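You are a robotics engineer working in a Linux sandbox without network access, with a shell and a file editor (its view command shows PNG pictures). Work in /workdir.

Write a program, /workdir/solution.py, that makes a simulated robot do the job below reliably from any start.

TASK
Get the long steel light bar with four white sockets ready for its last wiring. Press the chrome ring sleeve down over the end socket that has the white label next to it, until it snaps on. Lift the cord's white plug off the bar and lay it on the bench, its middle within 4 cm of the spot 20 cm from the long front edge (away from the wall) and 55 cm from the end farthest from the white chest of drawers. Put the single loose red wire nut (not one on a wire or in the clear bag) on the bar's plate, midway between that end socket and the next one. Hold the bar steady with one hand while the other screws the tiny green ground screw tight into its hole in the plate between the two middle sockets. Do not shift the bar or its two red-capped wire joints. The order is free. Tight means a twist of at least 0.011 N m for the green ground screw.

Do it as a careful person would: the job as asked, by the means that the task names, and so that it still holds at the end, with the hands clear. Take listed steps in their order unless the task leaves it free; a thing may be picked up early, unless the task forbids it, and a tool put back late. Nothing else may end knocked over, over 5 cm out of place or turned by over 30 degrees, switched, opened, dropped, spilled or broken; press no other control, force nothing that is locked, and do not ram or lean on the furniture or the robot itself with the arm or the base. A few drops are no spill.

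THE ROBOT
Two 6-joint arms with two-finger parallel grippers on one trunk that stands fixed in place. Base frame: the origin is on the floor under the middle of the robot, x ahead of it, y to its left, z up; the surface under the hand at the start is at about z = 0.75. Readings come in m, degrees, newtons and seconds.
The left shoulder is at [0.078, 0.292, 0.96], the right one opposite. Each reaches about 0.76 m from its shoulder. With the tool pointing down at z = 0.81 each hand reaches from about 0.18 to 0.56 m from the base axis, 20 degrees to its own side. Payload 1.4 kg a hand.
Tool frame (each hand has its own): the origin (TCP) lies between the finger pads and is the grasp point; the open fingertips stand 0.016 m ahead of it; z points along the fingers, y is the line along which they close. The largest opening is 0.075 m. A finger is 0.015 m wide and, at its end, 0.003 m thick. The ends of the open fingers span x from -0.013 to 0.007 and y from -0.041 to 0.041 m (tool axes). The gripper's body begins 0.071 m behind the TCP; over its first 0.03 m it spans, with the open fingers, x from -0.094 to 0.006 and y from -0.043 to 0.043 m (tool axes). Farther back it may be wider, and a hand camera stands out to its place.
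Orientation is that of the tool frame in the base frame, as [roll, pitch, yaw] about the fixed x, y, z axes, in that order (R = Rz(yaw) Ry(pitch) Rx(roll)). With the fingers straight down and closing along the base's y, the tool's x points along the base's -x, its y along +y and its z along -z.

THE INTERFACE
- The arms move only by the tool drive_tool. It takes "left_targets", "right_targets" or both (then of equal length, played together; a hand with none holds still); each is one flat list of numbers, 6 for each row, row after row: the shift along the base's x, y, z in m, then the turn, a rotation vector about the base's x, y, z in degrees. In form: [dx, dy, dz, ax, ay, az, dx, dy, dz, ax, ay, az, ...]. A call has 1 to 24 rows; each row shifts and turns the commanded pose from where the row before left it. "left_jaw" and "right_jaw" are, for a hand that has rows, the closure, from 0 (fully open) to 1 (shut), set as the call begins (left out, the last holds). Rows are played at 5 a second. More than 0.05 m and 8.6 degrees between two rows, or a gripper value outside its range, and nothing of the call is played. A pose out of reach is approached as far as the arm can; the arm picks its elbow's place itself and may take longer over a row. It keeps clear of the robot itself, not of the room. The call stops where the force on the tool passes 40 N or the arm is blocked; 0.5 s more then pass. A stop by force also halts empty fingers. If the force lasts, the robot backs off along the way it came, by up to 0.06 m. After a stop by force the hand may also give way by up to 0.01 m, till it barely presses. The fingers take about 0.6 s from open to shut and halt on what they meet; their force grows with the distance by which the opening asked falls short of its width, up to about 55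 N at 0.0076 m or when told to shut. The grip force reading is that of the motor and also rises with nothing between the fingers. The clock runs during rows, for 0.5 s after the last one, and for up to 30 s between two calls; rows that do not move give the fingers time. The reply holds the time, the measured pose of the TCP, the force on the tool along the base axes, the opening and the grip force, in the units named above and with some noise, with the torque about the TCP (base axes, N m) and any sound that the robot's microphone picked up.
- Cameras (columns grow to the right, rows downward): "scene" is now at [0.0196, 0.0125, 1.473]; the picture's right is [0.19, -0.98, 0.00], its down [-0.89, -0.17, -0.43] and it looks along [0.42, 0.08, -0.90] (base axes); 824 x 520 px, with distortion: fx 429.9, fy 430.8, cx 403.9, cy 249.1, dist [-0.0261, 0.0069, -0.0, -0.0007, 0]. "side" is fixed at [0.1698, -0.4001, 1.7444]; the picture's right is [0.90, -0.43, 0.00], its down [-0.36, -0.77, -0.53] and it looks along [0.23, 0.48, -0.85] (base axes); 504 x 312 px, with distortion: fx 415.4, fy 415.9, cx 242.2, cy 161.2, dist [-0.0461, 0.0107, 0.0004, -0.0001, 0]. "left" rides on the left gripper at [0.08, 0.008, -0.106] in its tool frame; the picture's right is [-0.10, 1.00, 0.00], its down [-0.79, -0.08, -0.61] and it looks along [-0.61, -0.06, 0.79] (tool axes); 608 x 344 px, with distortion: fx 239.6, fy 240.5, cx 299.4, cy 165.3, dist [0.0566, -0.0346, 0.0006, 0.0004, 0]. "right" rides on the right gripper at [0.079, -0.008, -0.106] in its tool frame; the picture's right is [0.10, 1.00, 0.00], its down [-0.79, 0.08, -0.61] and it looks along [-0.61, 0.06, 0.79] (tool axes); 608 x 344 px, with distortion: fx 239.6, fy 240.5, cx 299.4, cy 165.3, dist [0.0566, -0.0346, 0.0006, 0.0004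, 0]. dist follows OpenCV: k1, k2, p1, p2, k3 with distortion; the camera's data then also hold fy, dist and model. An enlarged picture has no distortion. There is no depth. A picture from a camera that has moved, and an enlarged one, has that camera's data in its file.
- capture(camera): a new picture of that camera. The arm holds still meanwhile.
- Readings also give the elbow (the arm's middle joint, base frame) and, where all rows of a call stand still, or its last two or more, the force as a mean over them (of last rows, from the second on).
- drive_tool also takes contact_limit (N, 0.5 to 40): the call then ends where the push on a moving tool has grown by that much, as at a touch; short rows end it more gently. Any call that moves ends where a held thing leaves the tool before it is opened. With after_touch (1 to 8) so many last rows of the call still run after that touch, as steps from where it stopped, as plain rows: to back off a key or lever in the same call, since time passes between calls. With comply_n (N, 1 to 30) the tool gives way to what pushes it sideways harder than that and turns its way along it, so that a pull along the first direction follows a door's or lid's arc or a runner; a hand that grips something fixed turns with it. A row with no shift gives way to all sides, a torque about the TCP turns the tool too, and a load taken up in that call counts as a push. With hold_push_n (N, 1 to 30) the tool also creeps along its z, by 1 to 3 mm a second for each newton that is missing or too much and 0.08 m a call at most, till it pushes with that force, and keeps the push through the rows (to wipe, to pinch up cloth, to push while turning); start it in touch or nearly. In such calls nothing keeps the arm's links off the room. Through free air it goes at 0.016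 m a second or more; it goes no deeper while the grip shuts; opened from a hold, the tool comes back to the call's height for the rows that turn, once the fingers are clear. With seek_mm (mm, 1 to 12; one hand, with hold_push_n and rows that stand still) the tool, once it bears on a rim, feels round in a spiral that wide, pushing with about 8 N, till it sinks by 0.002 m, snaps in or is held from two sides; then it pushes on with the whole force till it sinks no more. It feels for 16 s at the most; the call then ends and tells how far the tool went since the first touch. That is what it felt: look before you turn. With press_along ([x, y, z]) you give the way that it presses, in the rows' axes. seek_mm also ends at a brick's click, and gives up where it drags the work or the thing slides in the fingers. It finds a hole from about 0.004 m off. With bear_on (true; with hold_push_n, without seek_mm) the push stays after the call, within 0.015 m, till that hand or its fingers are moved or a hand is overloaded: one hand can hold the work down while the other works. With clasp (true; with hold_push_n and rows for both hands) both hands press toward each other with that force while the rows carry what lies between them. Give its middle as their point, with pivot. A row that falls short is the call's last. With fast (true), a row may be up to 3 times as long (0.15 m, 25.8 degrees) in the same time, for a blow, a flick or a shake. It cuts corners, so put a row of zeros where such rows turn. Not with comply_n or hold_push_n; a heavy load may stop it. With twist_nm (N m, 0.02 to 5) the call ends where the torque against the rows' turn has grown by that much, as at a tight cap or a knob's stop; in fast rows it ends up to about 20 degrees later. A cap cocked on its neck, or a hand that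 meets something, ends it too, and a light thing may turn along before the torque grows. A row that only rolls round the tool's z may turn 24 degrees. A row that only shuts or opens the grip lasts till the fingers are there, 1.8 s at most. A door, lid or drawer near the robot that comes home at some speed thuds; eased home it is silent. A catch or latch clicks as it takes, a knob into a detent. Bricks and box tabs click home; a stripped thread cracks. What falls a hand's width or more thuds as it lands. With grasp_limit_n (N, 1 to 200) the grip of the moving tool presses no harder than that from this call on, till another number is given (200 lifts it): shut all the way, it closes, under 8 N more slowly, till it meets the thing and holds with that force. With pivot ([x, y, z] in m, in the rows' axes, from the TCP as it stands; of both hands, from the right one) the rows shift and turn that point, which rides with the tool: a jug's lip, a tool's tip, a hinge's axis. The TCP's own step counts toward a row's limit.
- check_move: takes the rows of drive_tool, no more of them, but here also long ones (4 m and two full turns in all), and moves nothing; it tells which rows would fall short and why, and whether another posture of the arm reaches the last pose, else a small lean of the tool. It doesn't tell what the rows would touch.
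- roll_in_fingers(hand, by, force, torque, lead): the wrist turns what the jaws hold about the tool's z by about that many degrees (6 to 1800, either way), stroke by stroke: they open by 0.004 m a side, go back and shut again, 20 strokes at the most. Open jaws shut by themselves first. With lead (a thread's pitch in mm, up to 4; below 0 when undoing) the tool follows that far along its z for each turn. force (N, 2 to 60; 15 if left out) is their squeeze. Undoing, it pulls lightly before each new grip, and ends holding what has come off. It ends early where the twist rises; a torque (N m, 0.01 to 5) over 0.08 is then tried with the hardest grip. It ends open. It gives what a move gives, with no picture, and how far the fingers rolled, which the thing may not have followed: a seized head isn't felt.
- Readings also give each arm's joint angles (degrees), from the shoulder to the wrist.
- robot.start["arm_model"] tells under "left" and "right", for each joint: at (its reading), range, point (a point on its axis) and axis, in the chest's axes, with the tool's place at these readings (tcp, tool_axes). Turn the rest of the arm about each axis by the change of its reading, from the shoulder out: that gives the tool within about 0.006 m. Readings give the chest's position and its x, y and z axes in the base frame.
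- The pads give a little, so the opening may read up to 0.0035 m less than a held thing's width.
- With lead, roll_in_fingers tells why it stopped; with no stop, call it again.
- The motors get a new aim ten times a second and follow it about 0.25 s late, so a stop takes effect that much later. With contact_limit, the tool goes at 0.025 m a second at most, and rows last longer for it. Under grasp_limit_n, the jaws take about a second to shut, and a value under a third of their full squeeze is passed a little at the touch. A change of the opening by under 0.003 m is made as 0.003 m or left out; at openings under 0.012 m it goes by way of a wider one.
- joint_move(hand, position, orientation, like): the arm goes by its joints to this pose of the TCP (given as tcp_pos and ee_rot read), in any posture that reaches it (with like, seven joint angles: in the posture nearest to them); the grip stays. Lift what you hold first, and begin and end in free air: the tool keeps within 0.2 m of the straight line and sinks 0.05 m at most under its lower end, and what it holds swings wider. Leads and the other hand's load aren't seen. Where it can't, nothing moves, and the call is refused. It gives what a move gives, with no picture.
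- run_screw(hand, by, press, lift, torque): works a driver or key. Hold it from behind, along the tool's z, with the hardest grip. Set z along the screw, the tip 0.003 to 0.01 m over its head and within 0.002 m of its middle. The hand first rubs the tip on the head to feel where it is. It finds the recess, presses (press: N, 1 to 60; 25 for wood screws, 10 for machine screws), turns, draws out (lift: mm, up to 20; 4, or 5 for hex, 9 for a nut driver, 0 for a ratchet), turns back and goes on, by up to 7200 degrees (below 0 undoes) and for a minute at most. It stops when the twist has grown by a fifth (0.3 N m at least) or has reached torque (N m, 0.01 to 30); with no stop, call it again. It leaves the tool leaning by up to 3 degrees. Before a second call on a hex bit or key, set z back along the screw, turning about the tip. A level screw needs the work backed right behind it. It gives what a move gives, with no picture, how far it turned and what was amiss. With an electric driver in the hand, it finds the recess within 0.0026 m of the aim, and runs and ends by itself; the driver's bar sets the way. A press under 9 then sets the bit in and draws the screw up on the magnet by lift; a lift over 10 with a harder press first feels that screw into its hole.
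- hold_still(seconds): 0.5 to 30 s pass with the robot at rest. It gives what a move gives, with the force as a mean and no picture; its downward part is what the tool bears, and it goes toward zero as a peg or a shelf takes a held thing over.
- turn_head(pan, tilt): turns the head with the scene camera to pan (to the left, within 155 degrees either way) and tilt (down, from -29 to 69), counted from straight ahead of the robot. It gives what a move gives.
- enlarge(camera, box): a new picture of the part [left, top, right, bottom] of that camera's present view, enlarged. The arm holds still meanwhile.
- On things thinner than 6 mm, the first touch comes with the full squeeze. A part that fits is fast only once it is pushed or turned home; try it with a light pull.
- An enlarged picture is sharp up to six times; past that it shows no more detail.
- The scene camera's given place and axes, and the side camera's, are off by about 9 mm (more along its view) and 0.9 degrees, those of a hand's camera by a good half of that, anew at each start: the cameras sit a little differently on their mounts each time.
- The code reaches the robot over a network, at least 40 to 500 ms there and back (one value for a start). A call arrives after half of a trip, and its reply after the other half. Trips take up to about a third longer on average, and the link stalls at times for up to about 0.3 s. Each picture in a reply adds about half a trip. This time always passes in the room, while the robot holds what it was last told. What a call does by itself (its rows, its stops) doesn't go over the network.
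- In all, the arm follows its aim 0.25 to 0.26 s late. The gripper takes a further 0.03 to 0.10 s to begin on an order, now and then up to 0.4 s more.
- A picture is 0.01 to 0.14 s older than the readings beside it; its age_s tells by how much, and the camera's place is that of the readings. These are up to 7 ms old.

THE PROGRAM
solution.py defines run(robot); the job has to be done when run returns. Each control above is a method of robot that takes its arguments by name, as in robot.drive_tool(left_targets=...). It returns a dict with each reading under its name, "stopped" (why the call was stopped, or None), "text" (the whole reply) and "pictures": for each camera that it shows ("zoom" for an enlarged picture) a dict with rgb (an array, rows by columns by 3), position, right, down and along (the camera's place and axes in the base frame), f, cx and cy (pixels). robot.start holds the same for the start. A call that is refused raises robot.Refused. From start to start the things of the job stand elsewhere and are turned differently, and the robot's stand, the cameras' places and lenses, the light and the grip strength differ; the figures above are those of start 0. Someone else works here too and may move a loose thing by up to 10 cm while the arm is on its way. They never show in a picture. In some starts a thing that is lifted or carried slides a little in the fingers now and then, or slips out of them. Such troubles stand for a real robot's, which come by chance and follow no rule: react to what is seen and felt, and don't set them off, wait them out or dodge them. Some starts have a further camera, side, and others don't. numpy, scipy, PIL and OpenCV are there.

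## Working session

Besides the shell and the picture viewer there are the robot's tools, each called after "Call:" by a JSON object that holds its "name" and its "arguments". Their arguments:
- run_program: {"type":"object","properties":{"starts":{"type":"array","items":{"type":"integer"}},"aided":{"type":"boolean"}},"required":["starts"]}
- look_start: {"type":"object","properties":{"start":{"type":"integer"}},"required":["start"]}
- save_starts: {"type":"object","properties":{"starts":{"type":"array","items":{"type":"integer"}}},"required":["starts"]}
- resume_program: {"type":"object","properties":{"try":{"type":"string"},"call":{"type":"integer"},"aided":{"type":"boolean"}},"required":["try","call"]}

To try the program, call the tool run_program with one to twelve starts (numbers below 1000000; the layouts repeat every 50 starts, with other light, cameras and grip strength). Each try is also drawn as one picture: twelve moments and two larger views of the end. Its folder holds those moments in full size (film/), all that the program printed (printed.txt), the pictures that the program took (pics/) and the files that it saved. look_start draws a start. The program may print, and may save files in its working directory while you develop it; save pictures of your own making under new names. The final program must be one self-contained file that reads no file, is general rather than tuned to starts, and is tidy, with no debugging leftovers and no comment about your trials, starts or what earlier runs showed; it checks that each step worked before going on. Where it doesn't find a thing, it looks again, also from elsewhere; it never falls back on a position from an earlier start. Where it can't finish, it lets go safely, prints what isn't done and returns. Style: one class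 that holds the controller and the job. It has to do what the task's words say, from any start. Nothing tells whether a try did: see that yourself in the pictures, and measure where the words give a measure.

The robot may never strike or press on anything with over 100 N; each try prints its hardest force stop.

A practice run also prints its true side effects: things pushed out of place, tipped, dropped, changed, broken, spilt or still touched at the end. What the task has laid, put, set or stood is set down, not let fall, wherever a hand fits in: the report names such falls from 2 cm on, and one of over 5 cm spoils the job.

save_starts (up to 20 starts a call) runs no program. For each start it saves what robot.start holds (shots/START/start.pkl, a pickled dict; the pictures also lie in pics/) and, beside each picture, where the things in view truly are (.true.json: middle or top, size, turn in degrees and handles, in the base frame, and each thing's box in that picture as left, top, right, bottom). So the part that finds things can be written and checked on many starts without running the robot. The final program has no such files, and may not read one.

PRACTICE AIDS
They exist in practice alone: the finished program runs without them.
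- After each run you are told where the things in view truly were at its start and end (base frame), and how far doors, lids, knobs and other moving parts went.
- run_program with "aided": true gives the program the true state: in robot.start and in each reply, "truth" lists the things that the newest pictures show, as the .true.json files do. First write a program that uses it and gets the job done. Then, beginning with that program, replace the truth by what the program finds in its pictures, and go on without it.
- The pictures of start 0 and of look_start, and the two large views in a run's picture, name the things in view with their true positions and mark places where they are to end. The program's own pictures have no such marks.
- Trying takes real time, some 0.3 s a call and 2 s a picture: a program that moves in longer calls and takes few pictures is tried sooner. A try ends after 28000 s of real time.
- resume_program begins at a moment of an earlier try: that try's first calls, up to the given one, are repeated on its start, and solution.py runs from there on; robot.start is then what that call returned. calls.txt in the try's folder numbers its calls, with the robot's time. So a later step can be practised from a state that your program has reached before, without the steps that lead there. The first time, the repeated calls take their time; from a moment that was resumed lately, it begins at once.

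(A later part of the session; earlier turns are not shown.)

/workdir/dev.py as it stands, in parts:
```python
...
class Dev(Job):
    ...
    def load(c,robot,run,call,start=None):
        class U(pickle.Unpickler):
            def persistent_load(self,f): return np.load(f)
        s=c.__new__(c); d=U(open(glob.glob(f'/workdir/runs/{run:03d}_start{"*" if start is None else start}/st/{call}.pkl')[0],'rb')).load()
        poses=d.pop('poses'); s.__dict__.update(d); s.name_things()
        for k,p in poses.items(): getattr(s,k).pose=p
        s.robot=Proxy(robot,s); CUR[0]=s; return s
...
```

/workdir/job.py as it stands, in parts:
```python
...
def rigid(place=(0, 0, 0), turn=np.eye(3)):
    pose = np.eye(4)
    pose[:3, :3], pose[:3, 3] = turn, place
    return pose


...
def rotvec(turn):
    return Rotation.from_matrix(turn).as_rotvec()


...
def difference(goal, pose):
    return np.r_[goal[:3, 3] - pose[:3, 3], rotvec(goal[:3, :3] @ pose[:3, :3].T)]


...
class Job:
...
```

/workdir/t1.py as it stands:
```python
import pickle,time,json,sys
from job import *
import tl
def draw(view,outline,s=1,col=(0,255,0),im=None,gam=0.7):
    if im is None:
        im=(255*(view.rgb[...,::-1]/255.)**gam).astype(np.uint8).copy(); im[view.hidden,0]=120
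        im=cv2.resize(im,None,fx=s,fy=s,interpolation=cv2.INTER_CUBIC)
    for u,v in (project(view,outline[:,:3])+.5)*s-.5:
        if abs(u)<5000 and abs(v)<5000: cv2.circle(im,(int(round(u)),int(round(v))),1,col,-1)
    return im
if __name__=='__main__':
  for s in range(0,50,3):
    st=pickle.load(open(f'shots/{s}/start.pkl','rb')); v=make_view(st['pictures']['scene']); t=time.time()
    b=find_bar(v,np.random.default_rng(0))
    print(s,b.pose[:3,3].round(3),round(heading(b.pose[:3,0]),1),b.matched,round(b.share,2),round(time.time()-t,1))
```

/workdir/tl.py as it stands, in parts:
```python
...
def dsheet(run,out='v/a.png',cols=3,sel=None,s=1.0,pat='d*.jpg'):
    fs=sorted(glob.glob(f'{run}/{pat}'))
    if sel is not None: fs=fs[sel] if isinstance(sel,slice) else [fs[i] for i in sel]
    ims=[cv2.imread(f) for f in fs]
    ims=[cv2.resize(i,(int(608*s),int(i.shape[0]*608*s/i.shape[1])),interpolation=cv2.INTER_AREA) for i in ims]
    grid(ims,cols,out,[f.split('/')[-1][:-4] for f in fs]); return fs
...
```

```bash
cd /workdir; sed -n '1,/MARK started/p' runs/042_start4/log.txt | cut -c1-210; python t15.py 42 4
```

```text
> start_screw @106 
> pick_screw @106 
> close_in @106 ground screw
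  locate#27 left  103 0.62 tw [ 1.6 -1.4 -4.1] [ 0.3 -0.4 -0.5] tip [-142.4   83.8   51. ] 1.3
  speck#28 [-144.7   78.     6. ]
< settle @110-113 True L tip [-143.9   80.9   26.8] yaw 77 lean 25 w 15.0 Fz 2.2 miss [-0.3 -0.   2.3]
  locate#29 left  99 0.61 tw [-1.   1.9  0.2] [0.1 0.2 0.4] tip [-141.8   81.9   26.2] 1.9
  speck#30 [-143.5   78.7    6. ]
< settle @115-118 True L tip [-142.3   81.8   14.2] yaw 76 lean 26 w 15.0 Fz 2.5 miss [ 0.  -0.4  0.6]
< close_in @106-118 None L tip [-142.3   81.8   14.2] yaw 76 lean 26 w 15.0 Fz 2.5 at [-143.5   78.7    6. ] truth [([-143, 78, 3], -90.0, 0)]
  fit#31 screw 68 0.72 [-144.2   77.5    6.5] yaw 114 tilt 0
< measure_screw @118-119  L tip [-142.2   82.    13.9] yaw 76 lean 26 w 15.0 Fz 2.5 in tool [ 7.5  1.  20.6] pitch -25 roll -0 truth ([-143, 78, 3], -90.0, 0)
< lower @119-126  L tip [-144.    80.3    4.6] yaw 76 lean 25 w 15.0 Fz 1.0 miss [-0.4  0.5 -0.4]
< nudge @126-127 None L tip [-143.7   81.     5.5] yaw 76 lean 25 w 15.0 Fz 0.8 
  fit#32 screw 69 0.67 [-145.4   76.7    7. ] yaw 114 tilt 0
< measure_screw @127-128  L tip [-143.6   81.1    5.3] yaw 76 lean 25 w 15.0 Fz 0.8 in tool [ 3.5  0.6 12.4] pitch -25 roll -1 truth ([-143, 78, 3], -90.0, 0)
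< rise @128-130 None L tip [-143.5   81.6   11.3] yaw 76 lean 25 w 15.0 Fz 0.9 
< lower @130-142  L tip [-144.5   80.7    7.5] yaw 76 lean 25 w 15.0 Fz 1.3 miss [0.9 0.  1.9]
< nudge @142-143 None L tip [-144.4   80.8    7.9] yaw 76 lean 25 w 15.0 Fz 0.4 
  fit#33 screw 70 0.68 [-145.    77.5    6.9] yaw 114 tilt 0
< measure_screw @143-144  L tip [-144.2   81.2    7.3] yaw 76 lean 25 w 15.0 Fz 0.4 in tool [ 3.5 -0.2 14.8] pitch -25 roll -0 truth ([-143, 78, 3], -90.0, 0)
< lower @144-155  L tip [-144.6   81.4    4.5] yaw 76 lean 25 w 15.0 Fz 1.5 miss [ 0.7  0.4 -1. ]
< nudge @155-156 None L tip [-143.9   80.9    4.7] yaw 76 lean 25 w 15.0 Fz 1.0 
  fit#34 screw 72 0.75 [-144.3   77.5    6.8] yaw 114 tilt 0
< measure_screw @156-157  L tip [-144.    81.5    4.5] yaw 76 lean 25 w 15.0 Fz 1.0 in tool [ 2.5 -0.6 12.3] pitch -25 roll -1 truth ([-143, 78, 3], -90.0, 0)
< rise @157-161 None L tip [-144.6   81.2   14.6] yaw 76 lean 25 w 15.0 Fz -1.1 
< lower @161-174  L tip [-143.3   80.7    7.3] yaw 76 lean 25 w 15.0 Fz 1.0 miss [ 0.1 -0.3  1.9]
< nudge @174-175 None L tip [-143.7   80.6    7.2] yaw 76 lean 25 w 15.0 Fz 0.2 
  fit#35 screw 73 0.71 [-144.3   76.8    6.7] yaw 114 tilt 0
< measure_screw @175-176  L tip [-143.7   81.     6.5] yaw 76 lean 25 w 15.0 Fz 0.2 in tool [ 3.7 -0.4 14. ] pitch -25 roll -0 truth ([-143, 78, 3], -90.0, 0)
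< lower @176-181  L tip [-143.5   80.3    5.1] yaw 76 lean 25 w 15.0 Fz 0.4 miss [ 0.4  0.  -0.2]
< nudge @181-182 None L tip [-143.7   80.2    5.2] yaw 76 lean 25 w 15.0 Fz -0.5 
  fit#36 screw 72 0.7 [-144.1   76.5    7.3] yaw 114 tilt 0
< measure_screw @182-183  L tip [-143.5   80.4    4.6] yaw 76 lean 25 w 15.0 Fz -0.5 in tool [ 2.4 -0.4 11.9] pitch -25 roll -1 truth ([-143, 78, 3], -90.0, 0)
< rise @183-186 None L tip [-144.    78.1    9.4] yaw 76 lean 24 w 15.0 Fz -2.3 
< lower @186-200  L tip [-142.7   79.5    5.3] yaw 76 lean 25 w 15.0 Fz 0.4 miss [-0.  -0.7 -0.5]
< nudge @200-201 None L tip [-143.2   79.5    5.4] yaw 76 lean 25 w 15.0 Fz 0.0 
  fit#37 screw 65 0.63 [-143.9   76.4    7.6] yaw 114 tilt 0
< measure_screw @201-202  L tip [-143.1   79.7    5. ] yaw 76 lean 25 w 15.0 Fz 0.0 in tool [ 1.9 -0.  12.3] pitch -25 roll -1 truth ([-143, 78, 3], -90.0, 0)
< rise @202-206 None L tip [-143.4   77.9   12.9] yaw 76 lean 24 w 15.0 Fz -1.4 
< lower @206-223  L tip [-142.2   80.3    6.5] yaw 76 lean 25 w 15.0 Fz 0.0 miss [ 0.9 -0.9  0.2]
< nudge @223-224 None L tip [-142.2   80.2    6.5] yaw 76 lean 25 w 15.0 Fz -0.2 
  fit#38 screw 69 0.67 [-143.8   76.     7.3] yaw 114 tilt 0
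< measure_screw @224-225  L tip [-142.2   80.3    5.8] yaw 76 lean 25 w 15.0 Fz -0.2 in tool [ 3.6  0.5 12.7] pitch -25 roll -1 truth ([-143, 78, 3], -90.0, 0)
< rise @225-228 None L tip [-142.6   79.2   12.3] yaw 76 lean 24 w 15.0 Fz -1.0 
< lower @228-245  L tip [-142.9   79.9    7. ] yaw 76 lean 25 w 15.0 Fz -0.4 miss [ 0.9 -0.1  1.1]
< nudge @245-246 None L tip [-143.    79.8    7. ] yaw 76 lean 25 w 15.0 Fz 0.1 
  fit#39 screw 67 0.65 [-144.9   76.3    7.6] yaw 114 tilt 0
< measure_screw @246-247  L tip [-143.2   80.     6.7] yaw 76 lean 25 w 15.0 Fz 0.1 in tool [ 3.3  0.7 13.5] pitch -25 roll -0 truth ([-143, 78, 3], -90.0, 0)
< grip @247-248 None L tip [-143.1   81.2    7.9] yaw 76 lean 25 w 6.4 Fz 0.4 
  fit#40 screw 42 0.61 [-144.5   77.     7.5] yaw 136 tilt 0
< measure_screw @248-249  L tip [-143.3   81.4    7.3] yaw 76 lean 25 w 6.4 Fz 0.4 in tool [ 4.   0.1 13.9] pitch -25 roll 0 truth ([-143, 79, 3], -68.0, 1)
< screw_in_hand @248-249  L tip [-143.3   81.4    7.3] yaw 76 lean 25 w 6.4 Fz 0.4  held [ 4.   0.1 13.9] pitch -25
< pick_screw @106-249  L tip [-143.3   81.4    7.3] yaw 76 lean 25 w 6.4 Fz 0.4 ([-143, 79, 3], -68.0, 1) held [ 4.   0.1 13.9] pitch -25
< rise @249-253 None L tip [-143.9   78.3   13.2] yaw 76 lean 24 w 6.4 Fz -1.3 
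< withdraw @249-254 None L tip [-143.6   79.5   34.9] yaw 76 lean 26 w 6.4 Fz -0.9 
  locate#41 left  185 0.55 tw [-1.1 -0.5  2.7] [ 0.4 -0.3  0.6] tip [-25.4 -10.2  20.7] 2.1
  fit#42 screw 45 0.65 [-24.8 -13.3  22.7] yaw 180 tilt 0
< measure_screw @258-259  L tip [-26.6  -9.9  23. ] yaw 120 lean 25 w 6.4 Fz -0.7 in tool [ 3.5  0.1 14.6] pitch -25 roll 1 truth ([-26, -11, 19], -24.0, 1)
< screw_in_hand @258-259  L tip [-26.6  -9.9  23. ] yaw 120 lean 25 w 6.4 Fz -0.7  held [ 3.5  0.1 14.6] pitch -25
< settle @259-267 True L tip [-25.1  -9.3  17.9] yaw 120 lean 25 w 6.4 Fz -1.1 miss [-0.  -0.1  1.2]
> set_on_hole @267 
  locate#43 left  181 0.54 tw [-0.4  0.1 -0.5] [0.1 0.1 0.2] tip [-24.4  -9.1  17.9] 2.0
< lower @268-285  L tip [-26.   -9.9  11.2] yaw 120 lean 25 w 6.4 Fz 0.8 miss [-0.7  0.7 -0.1]
  locate#44 left  171 0.51 tw [ 0.9  0.3 -0.3] [ 0.  -0.   0.1] tip [-25.4 -11.1  10.8] 1.7
< lower @286-304  L tip [-25.9 -10.3   9.3] yaw 120 lean 26 w 6.4 Fz 2.2 miss [-1.1  0.6  0.7]
< nudge @304-305 None L tip [-26.  -10.2   8.5] yaw 120 lean 26 w 6.4 Fz 4.6 
  locate#45 left  182 0.54 tw [ 0.6  0.2 -1. ] [0.  0.1 0. ] tip [-25.3 -11.    8.9] 1.6
< set_on_hole @267-306 None L tip [-25.3 -11.    8.9] yaw 120 lean 26 w 6.4 Fz 4.6 plate_error 1.1 point [-23.4 -14.3   2.6]
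< turn_screw @306-307 None L tip [-23.1 -10.    9.6] yaw 59 lean 26 w 6.4 Fz 5.9 ([-24, -11, 5], -84.0, 3)
> thread_holds @307 
< nudge @307-308 None L tip [-22.9 -10.3   9.9] yaw 59 lean 26 w 6.4 Fz 5.3 
< nudge @308-309 None L tip [-22.5 -10.3  10.4] yaw 59 lean 26 w 6.4 Fz 1.4 
< nudge @309-310 None L tip [-22.7 -10.3  10.6] yaw 59 lean 26 w 6.4 Fz 0.0 
< nudge @310-311 None L tip [-22.9 -10.3  11.1] yaw 59 lean 26 w 6.4 Fz -0.4 
< nudge @311-312 None L tip [-23.2 -10.3  11.2] yaw 59 lean 26 w 6.4 Fz -1.9 
< nudge @312-313 None L tip [-22.7 -10.6  11.6] yaw 59 lean 26 w 6.4 Fz -2.5 
< nudge @313-314 None L tip [-23.1 -10.4  10.4] yaw 59 lean 26 w 6.4 Fz 1.6 
< thread_holds @307-314 True L tip [-23.1 -10.4  10.4] yaw 59 lean 26 w 6.4 Fz 1.6 ([-25, -11, 5], -86.0, 0)
< start_screw @106-314 None L tip [-23.1 -10.4  10.4] yaw 59 lean 26 w 6.4 Fz 1.6 
== MARK started 314
4 bar 106:[0.0, 0.0, 0.0] 127:[0.0, 1.0, 0.0] 278:[0.0, 2.0, 0.0] 285:[1.0, 1.0, 0.0] 311:[1.0, 2.0, 0.0] 379:[2.0, 2.0, 0.0] 434:[2.0, 3.0, 0.0] 472:[3.0, 3.0, 0.0] 479:[3.0, 3.0, 1.0] 484:[3.0, 3.0, 0.0] 492:[3.0, 3.0, 1.0] 512:[3.0, 3.0, 0.0] 547:[4.0, 3.0, 0.0] 584:[4.0, 4.0, 0.0] 611:[4.0, 4.0, 1.0]
  lamp [(110, 66, 1001, 4), (109, 67, 1001, 4), (108, 66, 998, 4), (111, 68, 989, 4), (112, 69, 980, 4), (254, 75, 985, 4), (114, 69, 977, 4), (115, 69, 977, 4), (113, 70, 977, 4), (208, 66, 969, 4), (116, 69, 971, 4), (207, 67, 967, 4), (162, 67, 965, 4), (117, 69, 966, 4)]
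```

```bash
cd /workdir; python - <<'E'
from dev import *
np.set_printoptions(precision=2)
for st in (2,3,4,6):
    S=pickle.load(open(f'shots/{st}/start.pkl','rb'))
    class R: start=S
    j=Job(R)
    for arm in (j.left,j.right):
        P=rigid(S[arm.name+'_tcp_pos'],Rotation.from_euler('xyz',S[arm.name+'_ee_rot'],degrees=True).as_matrix())
        d=difference(arm.home,P); print(st,arm.name,d[:3]*1000,np.degrees(d[3:]),'lens',arm.lens[:3,3]*1000,(np.linalg.inv(P)@arm.whole.pose)[:3,3]*1000)
class R: start={}
for run,st,cs in ((39,6,(119,127,140,150,163,181,193,198,204,217,270)),(42,4,(118,127,143,156,175,182,258,267))):
  for c in cs:
    a=Dev.load(R,run,c,st); b=Dev.load(R,run,c+1,st)
    cam=b.left.reading@b.left.lens
    L=np.linalg.inv(a.left.reading)@cam
    print(run,c,L[:3,3]*1000,np.degrees(rotvec(L[:3,:3]@a.left.lens[:3,:3].T)))
E
cat runs/042_start4/pics/$(ls runs/042_start4/pics | grep json | tail -1)
```

```text
2 left [ 0.12 -0.06 -0.  ] [-0.03 -0.02  0.03] lens [  78.41    7.94 -106.69] [  78.33    7.88 -106.66]
2 right [ 0.05 -0.07 -0.2 ] [ 0.02 -0.02  0.01] lens [  79.37   -7.01 -107.32] [  79.35   -7.13 -107.09]
3 left [-0.18 -0.25  0.  ] [-0.05 -0.03 -0.02] lens [  78.27    7.72 -106.93] [  78.5     7.58 -106.88]
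3 right [-0.39 -0.05 -0.1 ] [-0.01  0.03  0.05] lens [  78.83   -7.64 -107.09] [  79.17   -7.74 -107.02]
4 left [-0.27  0.03  0.  ] [-0.01  0.05  0.01] lens [  78.7     7.17 -106.77] [  78.89    7.2  -106.83]
4 right [-0.04 -0.17  0.  ] [ 0.02 -0.03  0.03] lens [  79.02   -7.62 -106.96] [  79.11   -7.87 -106.91]
6 left [-0.07  0.13 -0.1 ] [ 0.03 -0.02  0.  ] lens [  78.37    7.52 -106.99] [  78.47    7.59 -106.88]
6 right [-0.13  0.13  0.1 ] [-0.    0.03 -0.02] lens [  78.95   -7.44 -107.01] [  79.03   -7.28 -107.15]
39 119 [  79.92    8.82 -106.58] [ 0.08  0.06 -0.05]
39 127 [  79.29    8.93 -106.54] [0.09 0.1  0.02]
39 140 [  79.99    9.02 -106.63] [ 0.06  0.01 -0.04]
39 150 [  79.7     8.82 -106.55] [ 0.07  0.02 -0.05]
39 163 [  79.69    8.95 -106.49] [0.1  0.1  0.01]
39 181 [  79.87    8.84 -106.67] [ 0.05 -0.    0.01]
39 193 [  79.55    8.92 -106.79] [ 0.09  0.08 -0.04]
39 198 [  79.67    8.66 -106.65] [0.09 0.09 0.02]
39 204 [  78.6     7.36 -106.66] [ 0.01 -0.03  0.04]
39 217 [  78.72    7.23 -106.34] [ 0.03 -0.04 -0.04]
39 270 [  78.52    7.16 -106.54] [ 0.01 -0.04 -0.02]
42 118 [  78.72    6.97 -106.34] [-0.05 -0.04 -0.  ]
42 127 [  78.68    7.09 -106.53] [-0.04  0.    0.02]
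42 143 [  78.63    7.15 -106.1 ] [ 0.04 -0.    0.02]
42 156 [  78.37    7.32 -106.34] [ 0.02 -0.01 -0.06]
42 175 [  78.79    7.33 -105.96] [ 0.03 -0.03  0.  ]
42 182 [  78.77    7.21 -106.19] [0.05 0.04 0.04]
42 258 [  79.52    6.79 -106.49] [-0.03 -0.04  0.03]
42 267 [  79.39    6.82 -106.52] [-0.04  0.   -0.  ]
{"position": [0.4418, 0.0203, 0.8508], "right": [-0.5215, 0.8523, -0.0424], "down": [0.3311, 0.248, 0.9104], "along": [0.7864, 0.4607, -0.4116], "f": 1921.3, "cx": 299.0, "cy": 537.3, "age_s": 0.024}
```

```bash
cd /workdir; sed -n '/MARK started/,$p' runs/042_start4/log.txt | grep -v 'fit#\|nudge' | cut -c1-190; python - <<'E'
from tl import *
dsheet('runs/042_start4',sel=[4,12,13,15,17,19,24,29,2],s=0.8)
E
```

```text
== MARK started 314
> tighten_screw @314 
< release @314-315 None L tip [-22.9 -10.6  10.3] yaw 59 lean 26 w 16.3 Fz 1.0 
< rise @315-319 None L tip [-23.5 -11.7  14.8] yaw 59 lean 25 w 16.3 Fz -1.4 
< turn_screw @319-320 None L tip [-25.6  -7.6  27.2] yaw 120 lean 26 w 16.3 Fz 0.9 ([-25, -11, 5], -86.0, 0)
< measure_screw @320-321  L tip [-24.7  -7.9  26.7] yaw 120 lean 26 w 16.3 Fz 0.9 in tool [13.8  2.3 28.5] pitch -25 roll -1 truth ([-25, -11, 5], -86.0, 0)
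< lower @321-332  L tip [-24.9 -13.6   9.7] yaw 120 lean 25 w 16.3 Fz 0.7 miss [-1.4  0.3  0.2]
< grip @333-334 None L tip [-25.2 -12.1   7.4] yaw 120 lean 26 w 6.9 Fz 1.5 
< turn_screw @334-335 None L tip [-23.5 -11.1   7.5] yaw 58 lean 25 w 6.9 Fz 2.2 ([-25, -11, 5], -145.0, 1)
< release @335-336 None L tip [-21.4  -9.4   7.9] yaw 58 lean 26 w 15.8 Fz 1.6 
< rise @336-341 None L tip [-22.7 -11.5  13.9] yaw 58 lean 25 w 15.8 Fz -2.2 
< turn_screw @341-342 None L tip [-24.   -7.2  25.1] yaw 120 lean 26 w 15.8 Fz 0.4 ([-25, -11, 5], -145.0, 0)
< measure_screw @342-343  L tip [-23.5  -7.5  24.9] yaw 120 lean 26 w 15.8 Fz 0.4 in tool [12.3  3.7 27. ] pitch -25 roll -1 truth ([-25, -11, 5], -145.0, 0)
< lower @343-355  L tip [-25.6 -13.3   9.6] yaw 120 lean 25 w 15.8 Fz 1.7 miss [-1.5  0.5 -0. ]
< grip @356-357 None L tip [-25.8 -11.7   7.5] yaw 120 lean 26 w 6.7 Fz 2.7 
< turn_screw @357-358 None L tip [-23.2 -10.7   7.4] yaw 58 lean 26 w 6.7 Fz 2.7 ([-25, -11, 5], 155.0, 1)
< release @358-359 None L tip [-22.   -9.6   7.9] yaw 58 lean 26 w 15.8 Fz 1.9 
< rise @359-364 None L tip [-23.2 -12.1  13.6] yaw 58 lean 25 w 15.8 Fz -2.1 
< turn_screw @364-365 None L tip [-24.1  -7.8  23.9] yaw 120 lean 26 w 15.8 Fz -0.3 ([-25, -11, 5], 155.0, 0)
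< measure_screw @365-366  L tip [-23.7  -7.9  23.4] yaw 120 lean 26 w 15.8 Fz -0.3 in tool [11.5  3.3 26. ] pitch -26 roll -1 truth ([-25, -11, 5], 155.0, 0)
< lower @366-377  L tip [-25.2 -12.2   9.4] yaw 120 lean 26 w 15.8 Fz 1.3 miss [-0.3  0.2  0. ]
< grip @378-379 None L tip [-25.5 -11.4   7.4] yaw 120 lean 26 w 6.7 Fz 2.4 
< turn_screw @379-380 None L tip [-22.8 -10.6   7.3] yaw 58 lean 26 w 6.7 Fz 2.7 ([-25, -10, 5], 96.0, 1)
< release @380-381 None L tip [-20.   -9.4   8.1] yaw 58 lean 26 w 15.7 Fz 1.7 
< rise @381-386 None L tip [-21.  -11.3  13.7] yaw 58 lean 25 w 15.7 Fz -1.4 
< turn_screw @386-387 None L tip [-21.9  -7.5  23.8] yaw 120 lean 26 w 15.7 Fz 0.0 ([-25, -10, 5], 96.0, 0)
< measure_screw @387-388  L tip [-21.5  -7.5  23.5] yaw 120 lean 26 w 15.7 Fz 0.0 in tool [10.4  5.  27. ] pitch -25 roll -1 truth ([-25, -10, 5], 96.0, 0)
< lower @388-404  L tip [-26.4 -12.6   9.3] yaw 120 lean 25 w 15.7 Fz -1.1 miss [-1.7  1.2  0.3]
< grip @405-406 None L tip [-26.2 -11.5   8. ] yaw 120 lean 26 w 6.7 Fz 0.6 
< turn_screw @406-407 None L tip [-24.2 -10.8   8. ] yaw 58 lean 25 w 6.7 Fz 2.6 ([-25, -10, 4], 32.0, 0)
< release @407-408 None L tip [-23.5 -10.7   8. ] yaw 58 lean 25 w 15.8 Fz 0.2 
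< rise @408-413 None L tip [-23.8 -11.2  16.5] yaw 58 lean 25 w 15.8 Fz -1.9 
< turn_screw @413-414 None L tip [-25.9  -6.2  30. ] yaw 120 lean 26 w 15.8 Fz 0.6 ([-25, -10, 4], 32.0, 0)
< measure_screw @414-415  L tip [-25.4  -6.4  29.5] yaw 120 lean 26 w 15.8 Fz 0.6 in tool [15.7  2.6 30.9] pitch -26 roll -1 truth ([-25, -10, 4], 32.0, 0)
< lower @415-429  L tip [-24.3 -10.9   9.8] yaw 120 lean 26 w 15.8 Fz 1.1 miss [ 0.6 -0.7  0.5]
< grip @430-431 None L tip [-25.6 -11.1   7.3] yaw 120 lean 26 w 6.7 Fz 2.9 
< turn_screw @431-432 None L tip [-23.9  -9.9   7.5] yaw 58 lean 26 w 6.7 Fz 3.3 ([-25, -10, 4], -27.0, 1)
< release @432-433 None L tip [-21.7  -8.4   7.9] yaw 58 lean 26 w 15.7 Fz 1.1 
< rise @433-438 None L tip [-22.   -9.   15.2] yaw 58 lean 25 w 15.7 Fz -1.2 
< turn_screw @438-439 None L tip [-23.9  -6.   24.1] yaw 120 lean 26 w 15.7 Fz -0.3 ([-26, -10, 4], -27.0, 0)
< measure_screw @439-440  L tip [-23.7  -6.4  23.8] yaw 120 lean 26 w 15.7 Fz -0.3 in tool [12.4  4.1 26.3] pitch -26 roll -1 truth ([-26, -10, 4], -27.0, 0)
< lower @440-454  L tip [-25.2 -11.3   7.7] yaw 120 lean 26 w 15.7 Fz 0.7 miss [ 0.1 -0.2 -1.4]
< grip @455-456 None L tip [-26.2 -11.4   7.1] yaw 120 lean 26 w 6.7 Fz 2.8 
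< turn_screw @456-457 None L tip [-24.6 -10.    7.2] yaw 59 lean 26 w 6.7 Fz 3.4 ([-26, -10, 4], -85.0, 2)
< release @457-458 None L tip [-22.6  -8.3   7.8] yaw 58 lean 26 w 15.7 Fz 2.0 
< rise @458-464 None L tip [-24.1 -10.9  15.6] yaw 58 lean 25 w 15.7 Fz -1.6 
< turn_screw @464-465 None L tip [-24.6  -7.2  26.9] yaw 120 lean 26 w 15.7 Fz 0.0 ([-26, -10, 4], -86.0, 0)
< measure_screw @465-466  L tip [-24.3  -7.4  26.6] yaw 120 lean 26 w 15.7 Fz 0.0 in tool [12.7  3.3 29.5] pitch -25 roll -1 truth ([-26, -10, 4], -86.0, 0)
< lower @466-482  L tip [-26.2 -10.4   8.4] yaw 120 lean 26 w 15.7 Fz 1.4 miss [ 0.5  0.6 -0.7]
< grip @483-484 None L tip [-27.2 -10.3   7.1] yaw 120 lean 26 w 6.7 Fz 3.7 
< turn_screw @484-485 None L tip [-24.3  -9.4   7.2] yaw 58 lean 26 w 6.7 Fz 3.8 ([-26, -9, 4], -146.0, 2)
< release @485-486 None L tip [-22.8  -7.9   7.4] yaw 58 lean 27 w 15.7 Fz 4.7 
< rise @486-492 None L tip [-25.2 -12.5  11.9] yaw 58 lean 25 w 15.7 Fz -1.5 
< turn_screw @492-493 None L tip [-26.3  -7.5  24.9] yaw 120 lean 26 w 15.7 Fz 1.2 ([-26, -9, 4], -146.0, 0)
< measure_screw @493-494  L tip [-25.8  -7.7  24.5] yaw 120 lean 26 w 15.7 Fz 1.2 in tool [11.9  1.5 27.6] pitch -26 roll -1 truth ([-26, -9, 4], -146.0, 0)
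< lower @494-510  L tip [-24.7  -9.6   9. ] yaw 120 lean 26 w 15.7 Fz 1.2 miss [ 1.  -0.9  0.1]
< grip @511-512 None L tip [-26.3  -9.6   7.2] yaw 120 lean 26 w 6.7 Fz 2.8 
< turn_screw @512-513 None L tip [-23.3  -9.    7.2] yaw 58 lean 26 w 6.7 Fz 5.0 ([-26, -9, 4], 154.0, 1)
< release @513-514 None L tip [-20.9  -8.    7.8] yaw 58 lean 26 w 15.7 Fz 2.5 
< rise @514-520 None L tip [-20.9  -8.4  16.1] yaw 58 lean 25 w 15.7 Fz -1.1 
< turn_screw @520-521 None L tip [-22.8  -5.3  26.2] yaw 120 lean 26 w 15.7 Fz 0.4 ([-26, -9, 4], 154.0, 0)
< measure_screw @521-522  L tip [-22.3  -5.3  26. ] yaw 120 lean 26 w 15.7 Fz 0.4 in tool [12.3  5.6 29.5] pitch -25 roll -1 truth ([-26, -9, 4], 154.0, 0)
< lower @522-545  L tip [-25.4  -9.6   9. ] yaw 120 lean 26 w 15.7 Fz -0.6 miss [ 0.3 -0.5  0.4]
< grip @546-547 None L tip [-27.1  -9.6   7.2] yaw 120 lean 26 w 6.6 Fz 3.0 
< turn_screw @547-548 None L tip [-24.6  -8.9   7.4] yaw 58 lean 25 w 6.6 Fz 2.1 ([-26, -9, 4], 95.0, 1)
< release @548-549 None L tip [-22.7  -6.8   7.8] yaw 58 lean 26 w 15.7 Fz 2.1 
< rise @549-554 None L tip [-24.3 -11.   11.2] yaw 58 lean 25 w 15.7 Fz -2.2 
< turn_screw @554-555 None L tip [-26.1  -6.   24.9] yaw 120 lean 26 w 15.7 Fz 0.5 ([-26, -9, 4], 96.0, 0)
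< measure_screw @555-556  L tip [-25.8  -6.3  24.5] yaw 120 lean 26 w 15.7 Fz 0.5 in tool [12.4  2.3 27.9] pitch -25 roll -1 truth ([-26, -9, 4], 96.0, 0)
< lower @556-566  L tip [-27.  -11.3   8.8] yaw 120 lean 25 w 15.7 Fz 1.4 miss [-1.5  0.7  0.2]
< grip @567-568 None L tip [-26.3  -9.9   7.2] yaw 120 lean 26 w 6.6 Fz 2.2 
< turn_screw @568-569 None L tip [-24.5  -8.1   7.3] yaw 58 lean 26 w 6.7 Fz 3.6 ([-26, -9, 4], 33.0, 3)
< release @569-570 None L tip [-24.   -8.4   7.5] yaw 58 lean 26 w 15.7 Fz 2.6 
< rise @570-576 None L tip [-25.5 -12.1  12.7] yaw 58 lean 25 w 15.7 Fz -2.4 
< turn_screw @576-577 None L tip [-26.1  -6.8  27.1] yaw 120 lean 26 w 15.7 Fz 0.8 ([-25, -8, 4], 33.0, 0)
< measure_screw @577-578  L tip [-25.9  -6.9  26.5] yaw 120 lean 26 w 15.7 Fz 0.8 in tool [12.5  1.8 30.1] pitch -26 roll -1 truth ([-25, -8, 4], 33.0, 0)
< lower @578-586  L tip [-27.3 -11.6   7.3] yaw 120 lean 26 w 15.7 Fz 1.2 miss [-2.3  0.8 -1.1]
< grip @587-588 None L tip [-27.1  -9.2   6.9] yaw 120 lean 26 w 6.7 Fz 2.4 
< turn_screw @588-589 None L tip [-24.6  -7.9   7.3] yaw 58 lean 26 w 6.7 Fz 3.7 ([-25, -8, 3], -25.0, 1)
< release @589-590 None L tip [-24.2  -7.8   7.4] yaw 58 lean 26 w 15.7 Fz 2.1 
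< rise @590-596 None L tip [-25.5 -11.5  11.4] yaw 58 lean 25 w 15.7 Fz -1.3 
< turn_screw @596-597 None L tip [-26.6  -5.7  25.8] yaw 120 lean 26 w 15.7 Fz 1.5 ([-26, -8, 3], -23.0, 0)
< measure_screw @597-598  L tip [-25.8  -5.9  25.2] yaw 120 lean 26 w 15.7 Fz 1.5 in tool [12.7  2.1 29.1] pitch -26 roll -1 truth ([-26, -8, 3], -23.0, 0)
< lower @598-608  L tip [-26.4  -9.7   8.1] yaw 120 lean 26 w 15.7 Fz 1.7 miss [-0.6  0.2  0.2]
< grip @609-610 None L tip [-27.4  -8.8   6.9] yaw 120 lean 26 w 6.6 Fz 2.4 
  !! call 611 stopped in row 3 (left hand): the torque grew by the amount asked; the commanded pose is now the measured one | left joints allow a turn about the tool's z of: [180.0, -60.0] |
< turn_screw @610-612 stopped in row 3 (left hand): the torque grew by the amount asked; the commanded pose is now the measured one L tip [-28.2  -8.5   7.8] yaw 114 lean 27 w 6.7 Fz 0.5 ([-
  !! call 613 stopped in row 3 (left hand): the torque grew by the amount asked; the commanded pose is now the measured one | left joints allow a turn about the tool's z of: [170.0, -70.0] |
< turn_screw @612-614 stopped in row 3 (left hand): the torque grew by the amount asked; the commanded pose is now the measured one L tip [-27.3  -8.7   8.2] yaw 107 lean 27 w 7.0 Fz -0.7 ([
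< release @614-615 None L tip [-27.6  -8.4   8.1] yaw 107 lean 27 w 16.0 Fz -0.2 
< tighten_screw @314-615 None L tip [-27.6  -8.4   8.1] yaw 107 lean 27 w 16.0 Fz -0.2 
None
== MARK screw 615
```

View /workdir/v/a.png

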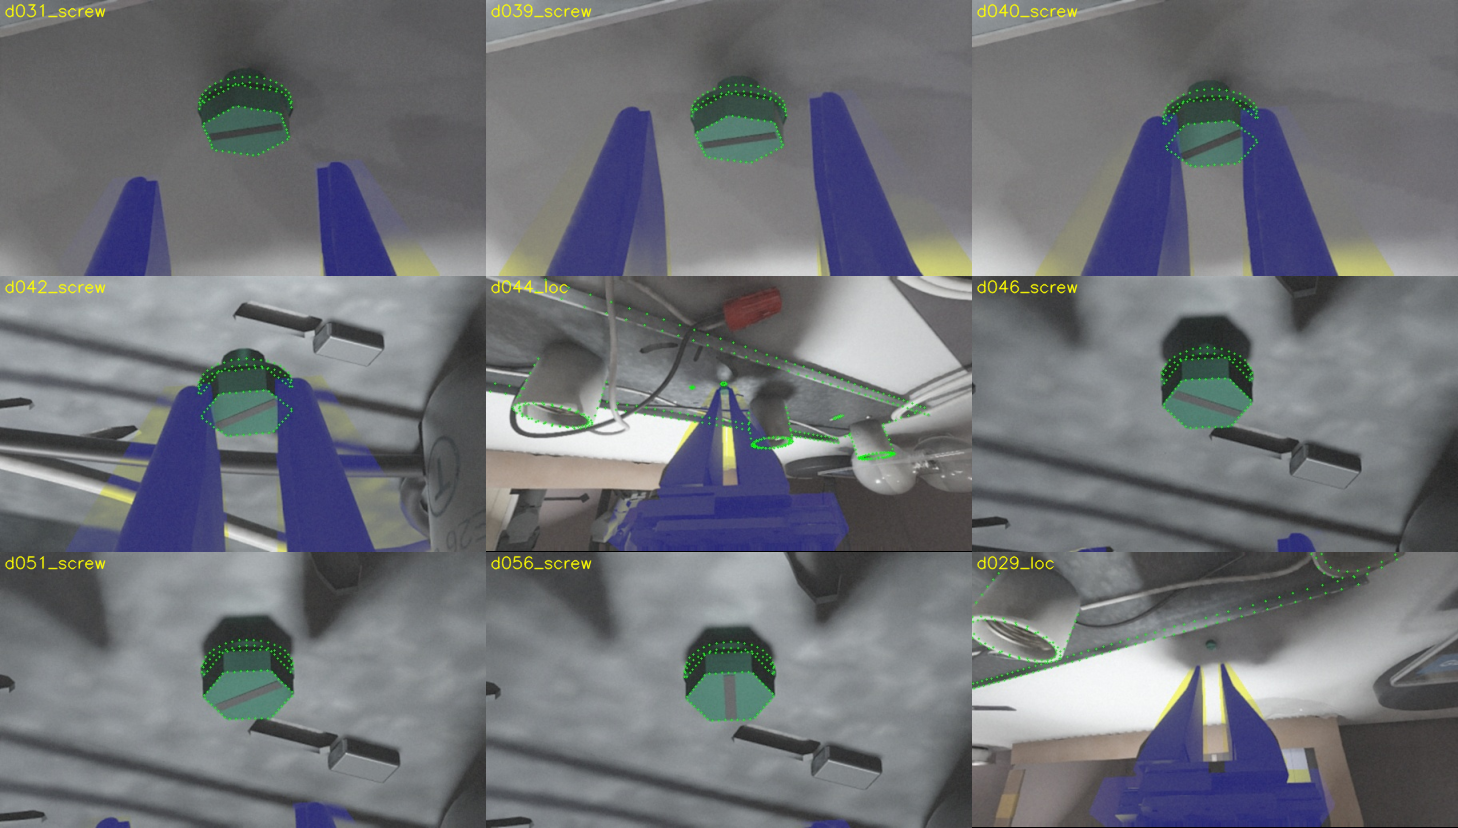

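```bash
cd /workdir; sed -n '/MARK started/,$p' runs/042_start4/log.txt | grep 'fit#' | cut -c1-190; python - <<'E'
from dev import *
import cv2
view,bar=pickle.load(open('runs/042_start4/d042_screw.pkl','rb'))
a=cv2.resize(view.rgb[40:240,200:420,::-1],None,fx=3,fy=3,interpolation=cv2.INTER_CUBIC)
view,bar=pickle.load(open('runs/042_start4/d039_screw.pkl','rb'))
b=cv2.resize(view.rgb[40:240,200:420,::-1],None,fx=3,fy=3,interpolation=cv2.INTER_CUBIC)
cv2.imwrite('v/a.png',np.clip(np.hstack([a,b])*1.6,0,255).astype(np.uint8))
E
grep -h -A12 'ground screw' shots/0/pics/*left*.true.json | head -30
```

```text
  fit#46 screw 74 0.72 [-22.9 -15.    9.4] yaw 117 tilt 0
  fit#47 screw 73 0.71 [-23.3 -14.6   9.6] yaw 118 tilt 0
  fit#48 screw 71 0.69 [-23.4 -14.7   9.3] yaw 118 tilt 0
  fit#49 screw 71 0.69 [-23.4 -13.8   8.9] yaw 120 tilt 0
  fit#50 screw 75 0.8 [-23.5 -14.2   9.2] yaw 55 tilt 0
  fit#51 screw 71 0.76 [-23.8 -14.1   9. ] yaw 56 tilt 0
  fit#52 screw 74 0.72 [-24.  -13.7   8.9] yaw 118 tilt 0
  fit#53 screw 76 0.74 [-24.1 -13.3   8.8] yaw 117 tilt 0
  fit#54 screw 73 0.71 [-24.3 -12.5   8.4] yaw 117 tilt 0
  fit#55 screw 74 0.72 [-24.5 -12.6   8.4] yaw 119 tilt 0
  fit#56 screw 75 0.73 [-24.7 -12.1   8.3] yaw 117 tilt 0
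  fit#57 screw 72 0.7 [-24.5 -11.8   7.8] yaw 120 tilt 0
```

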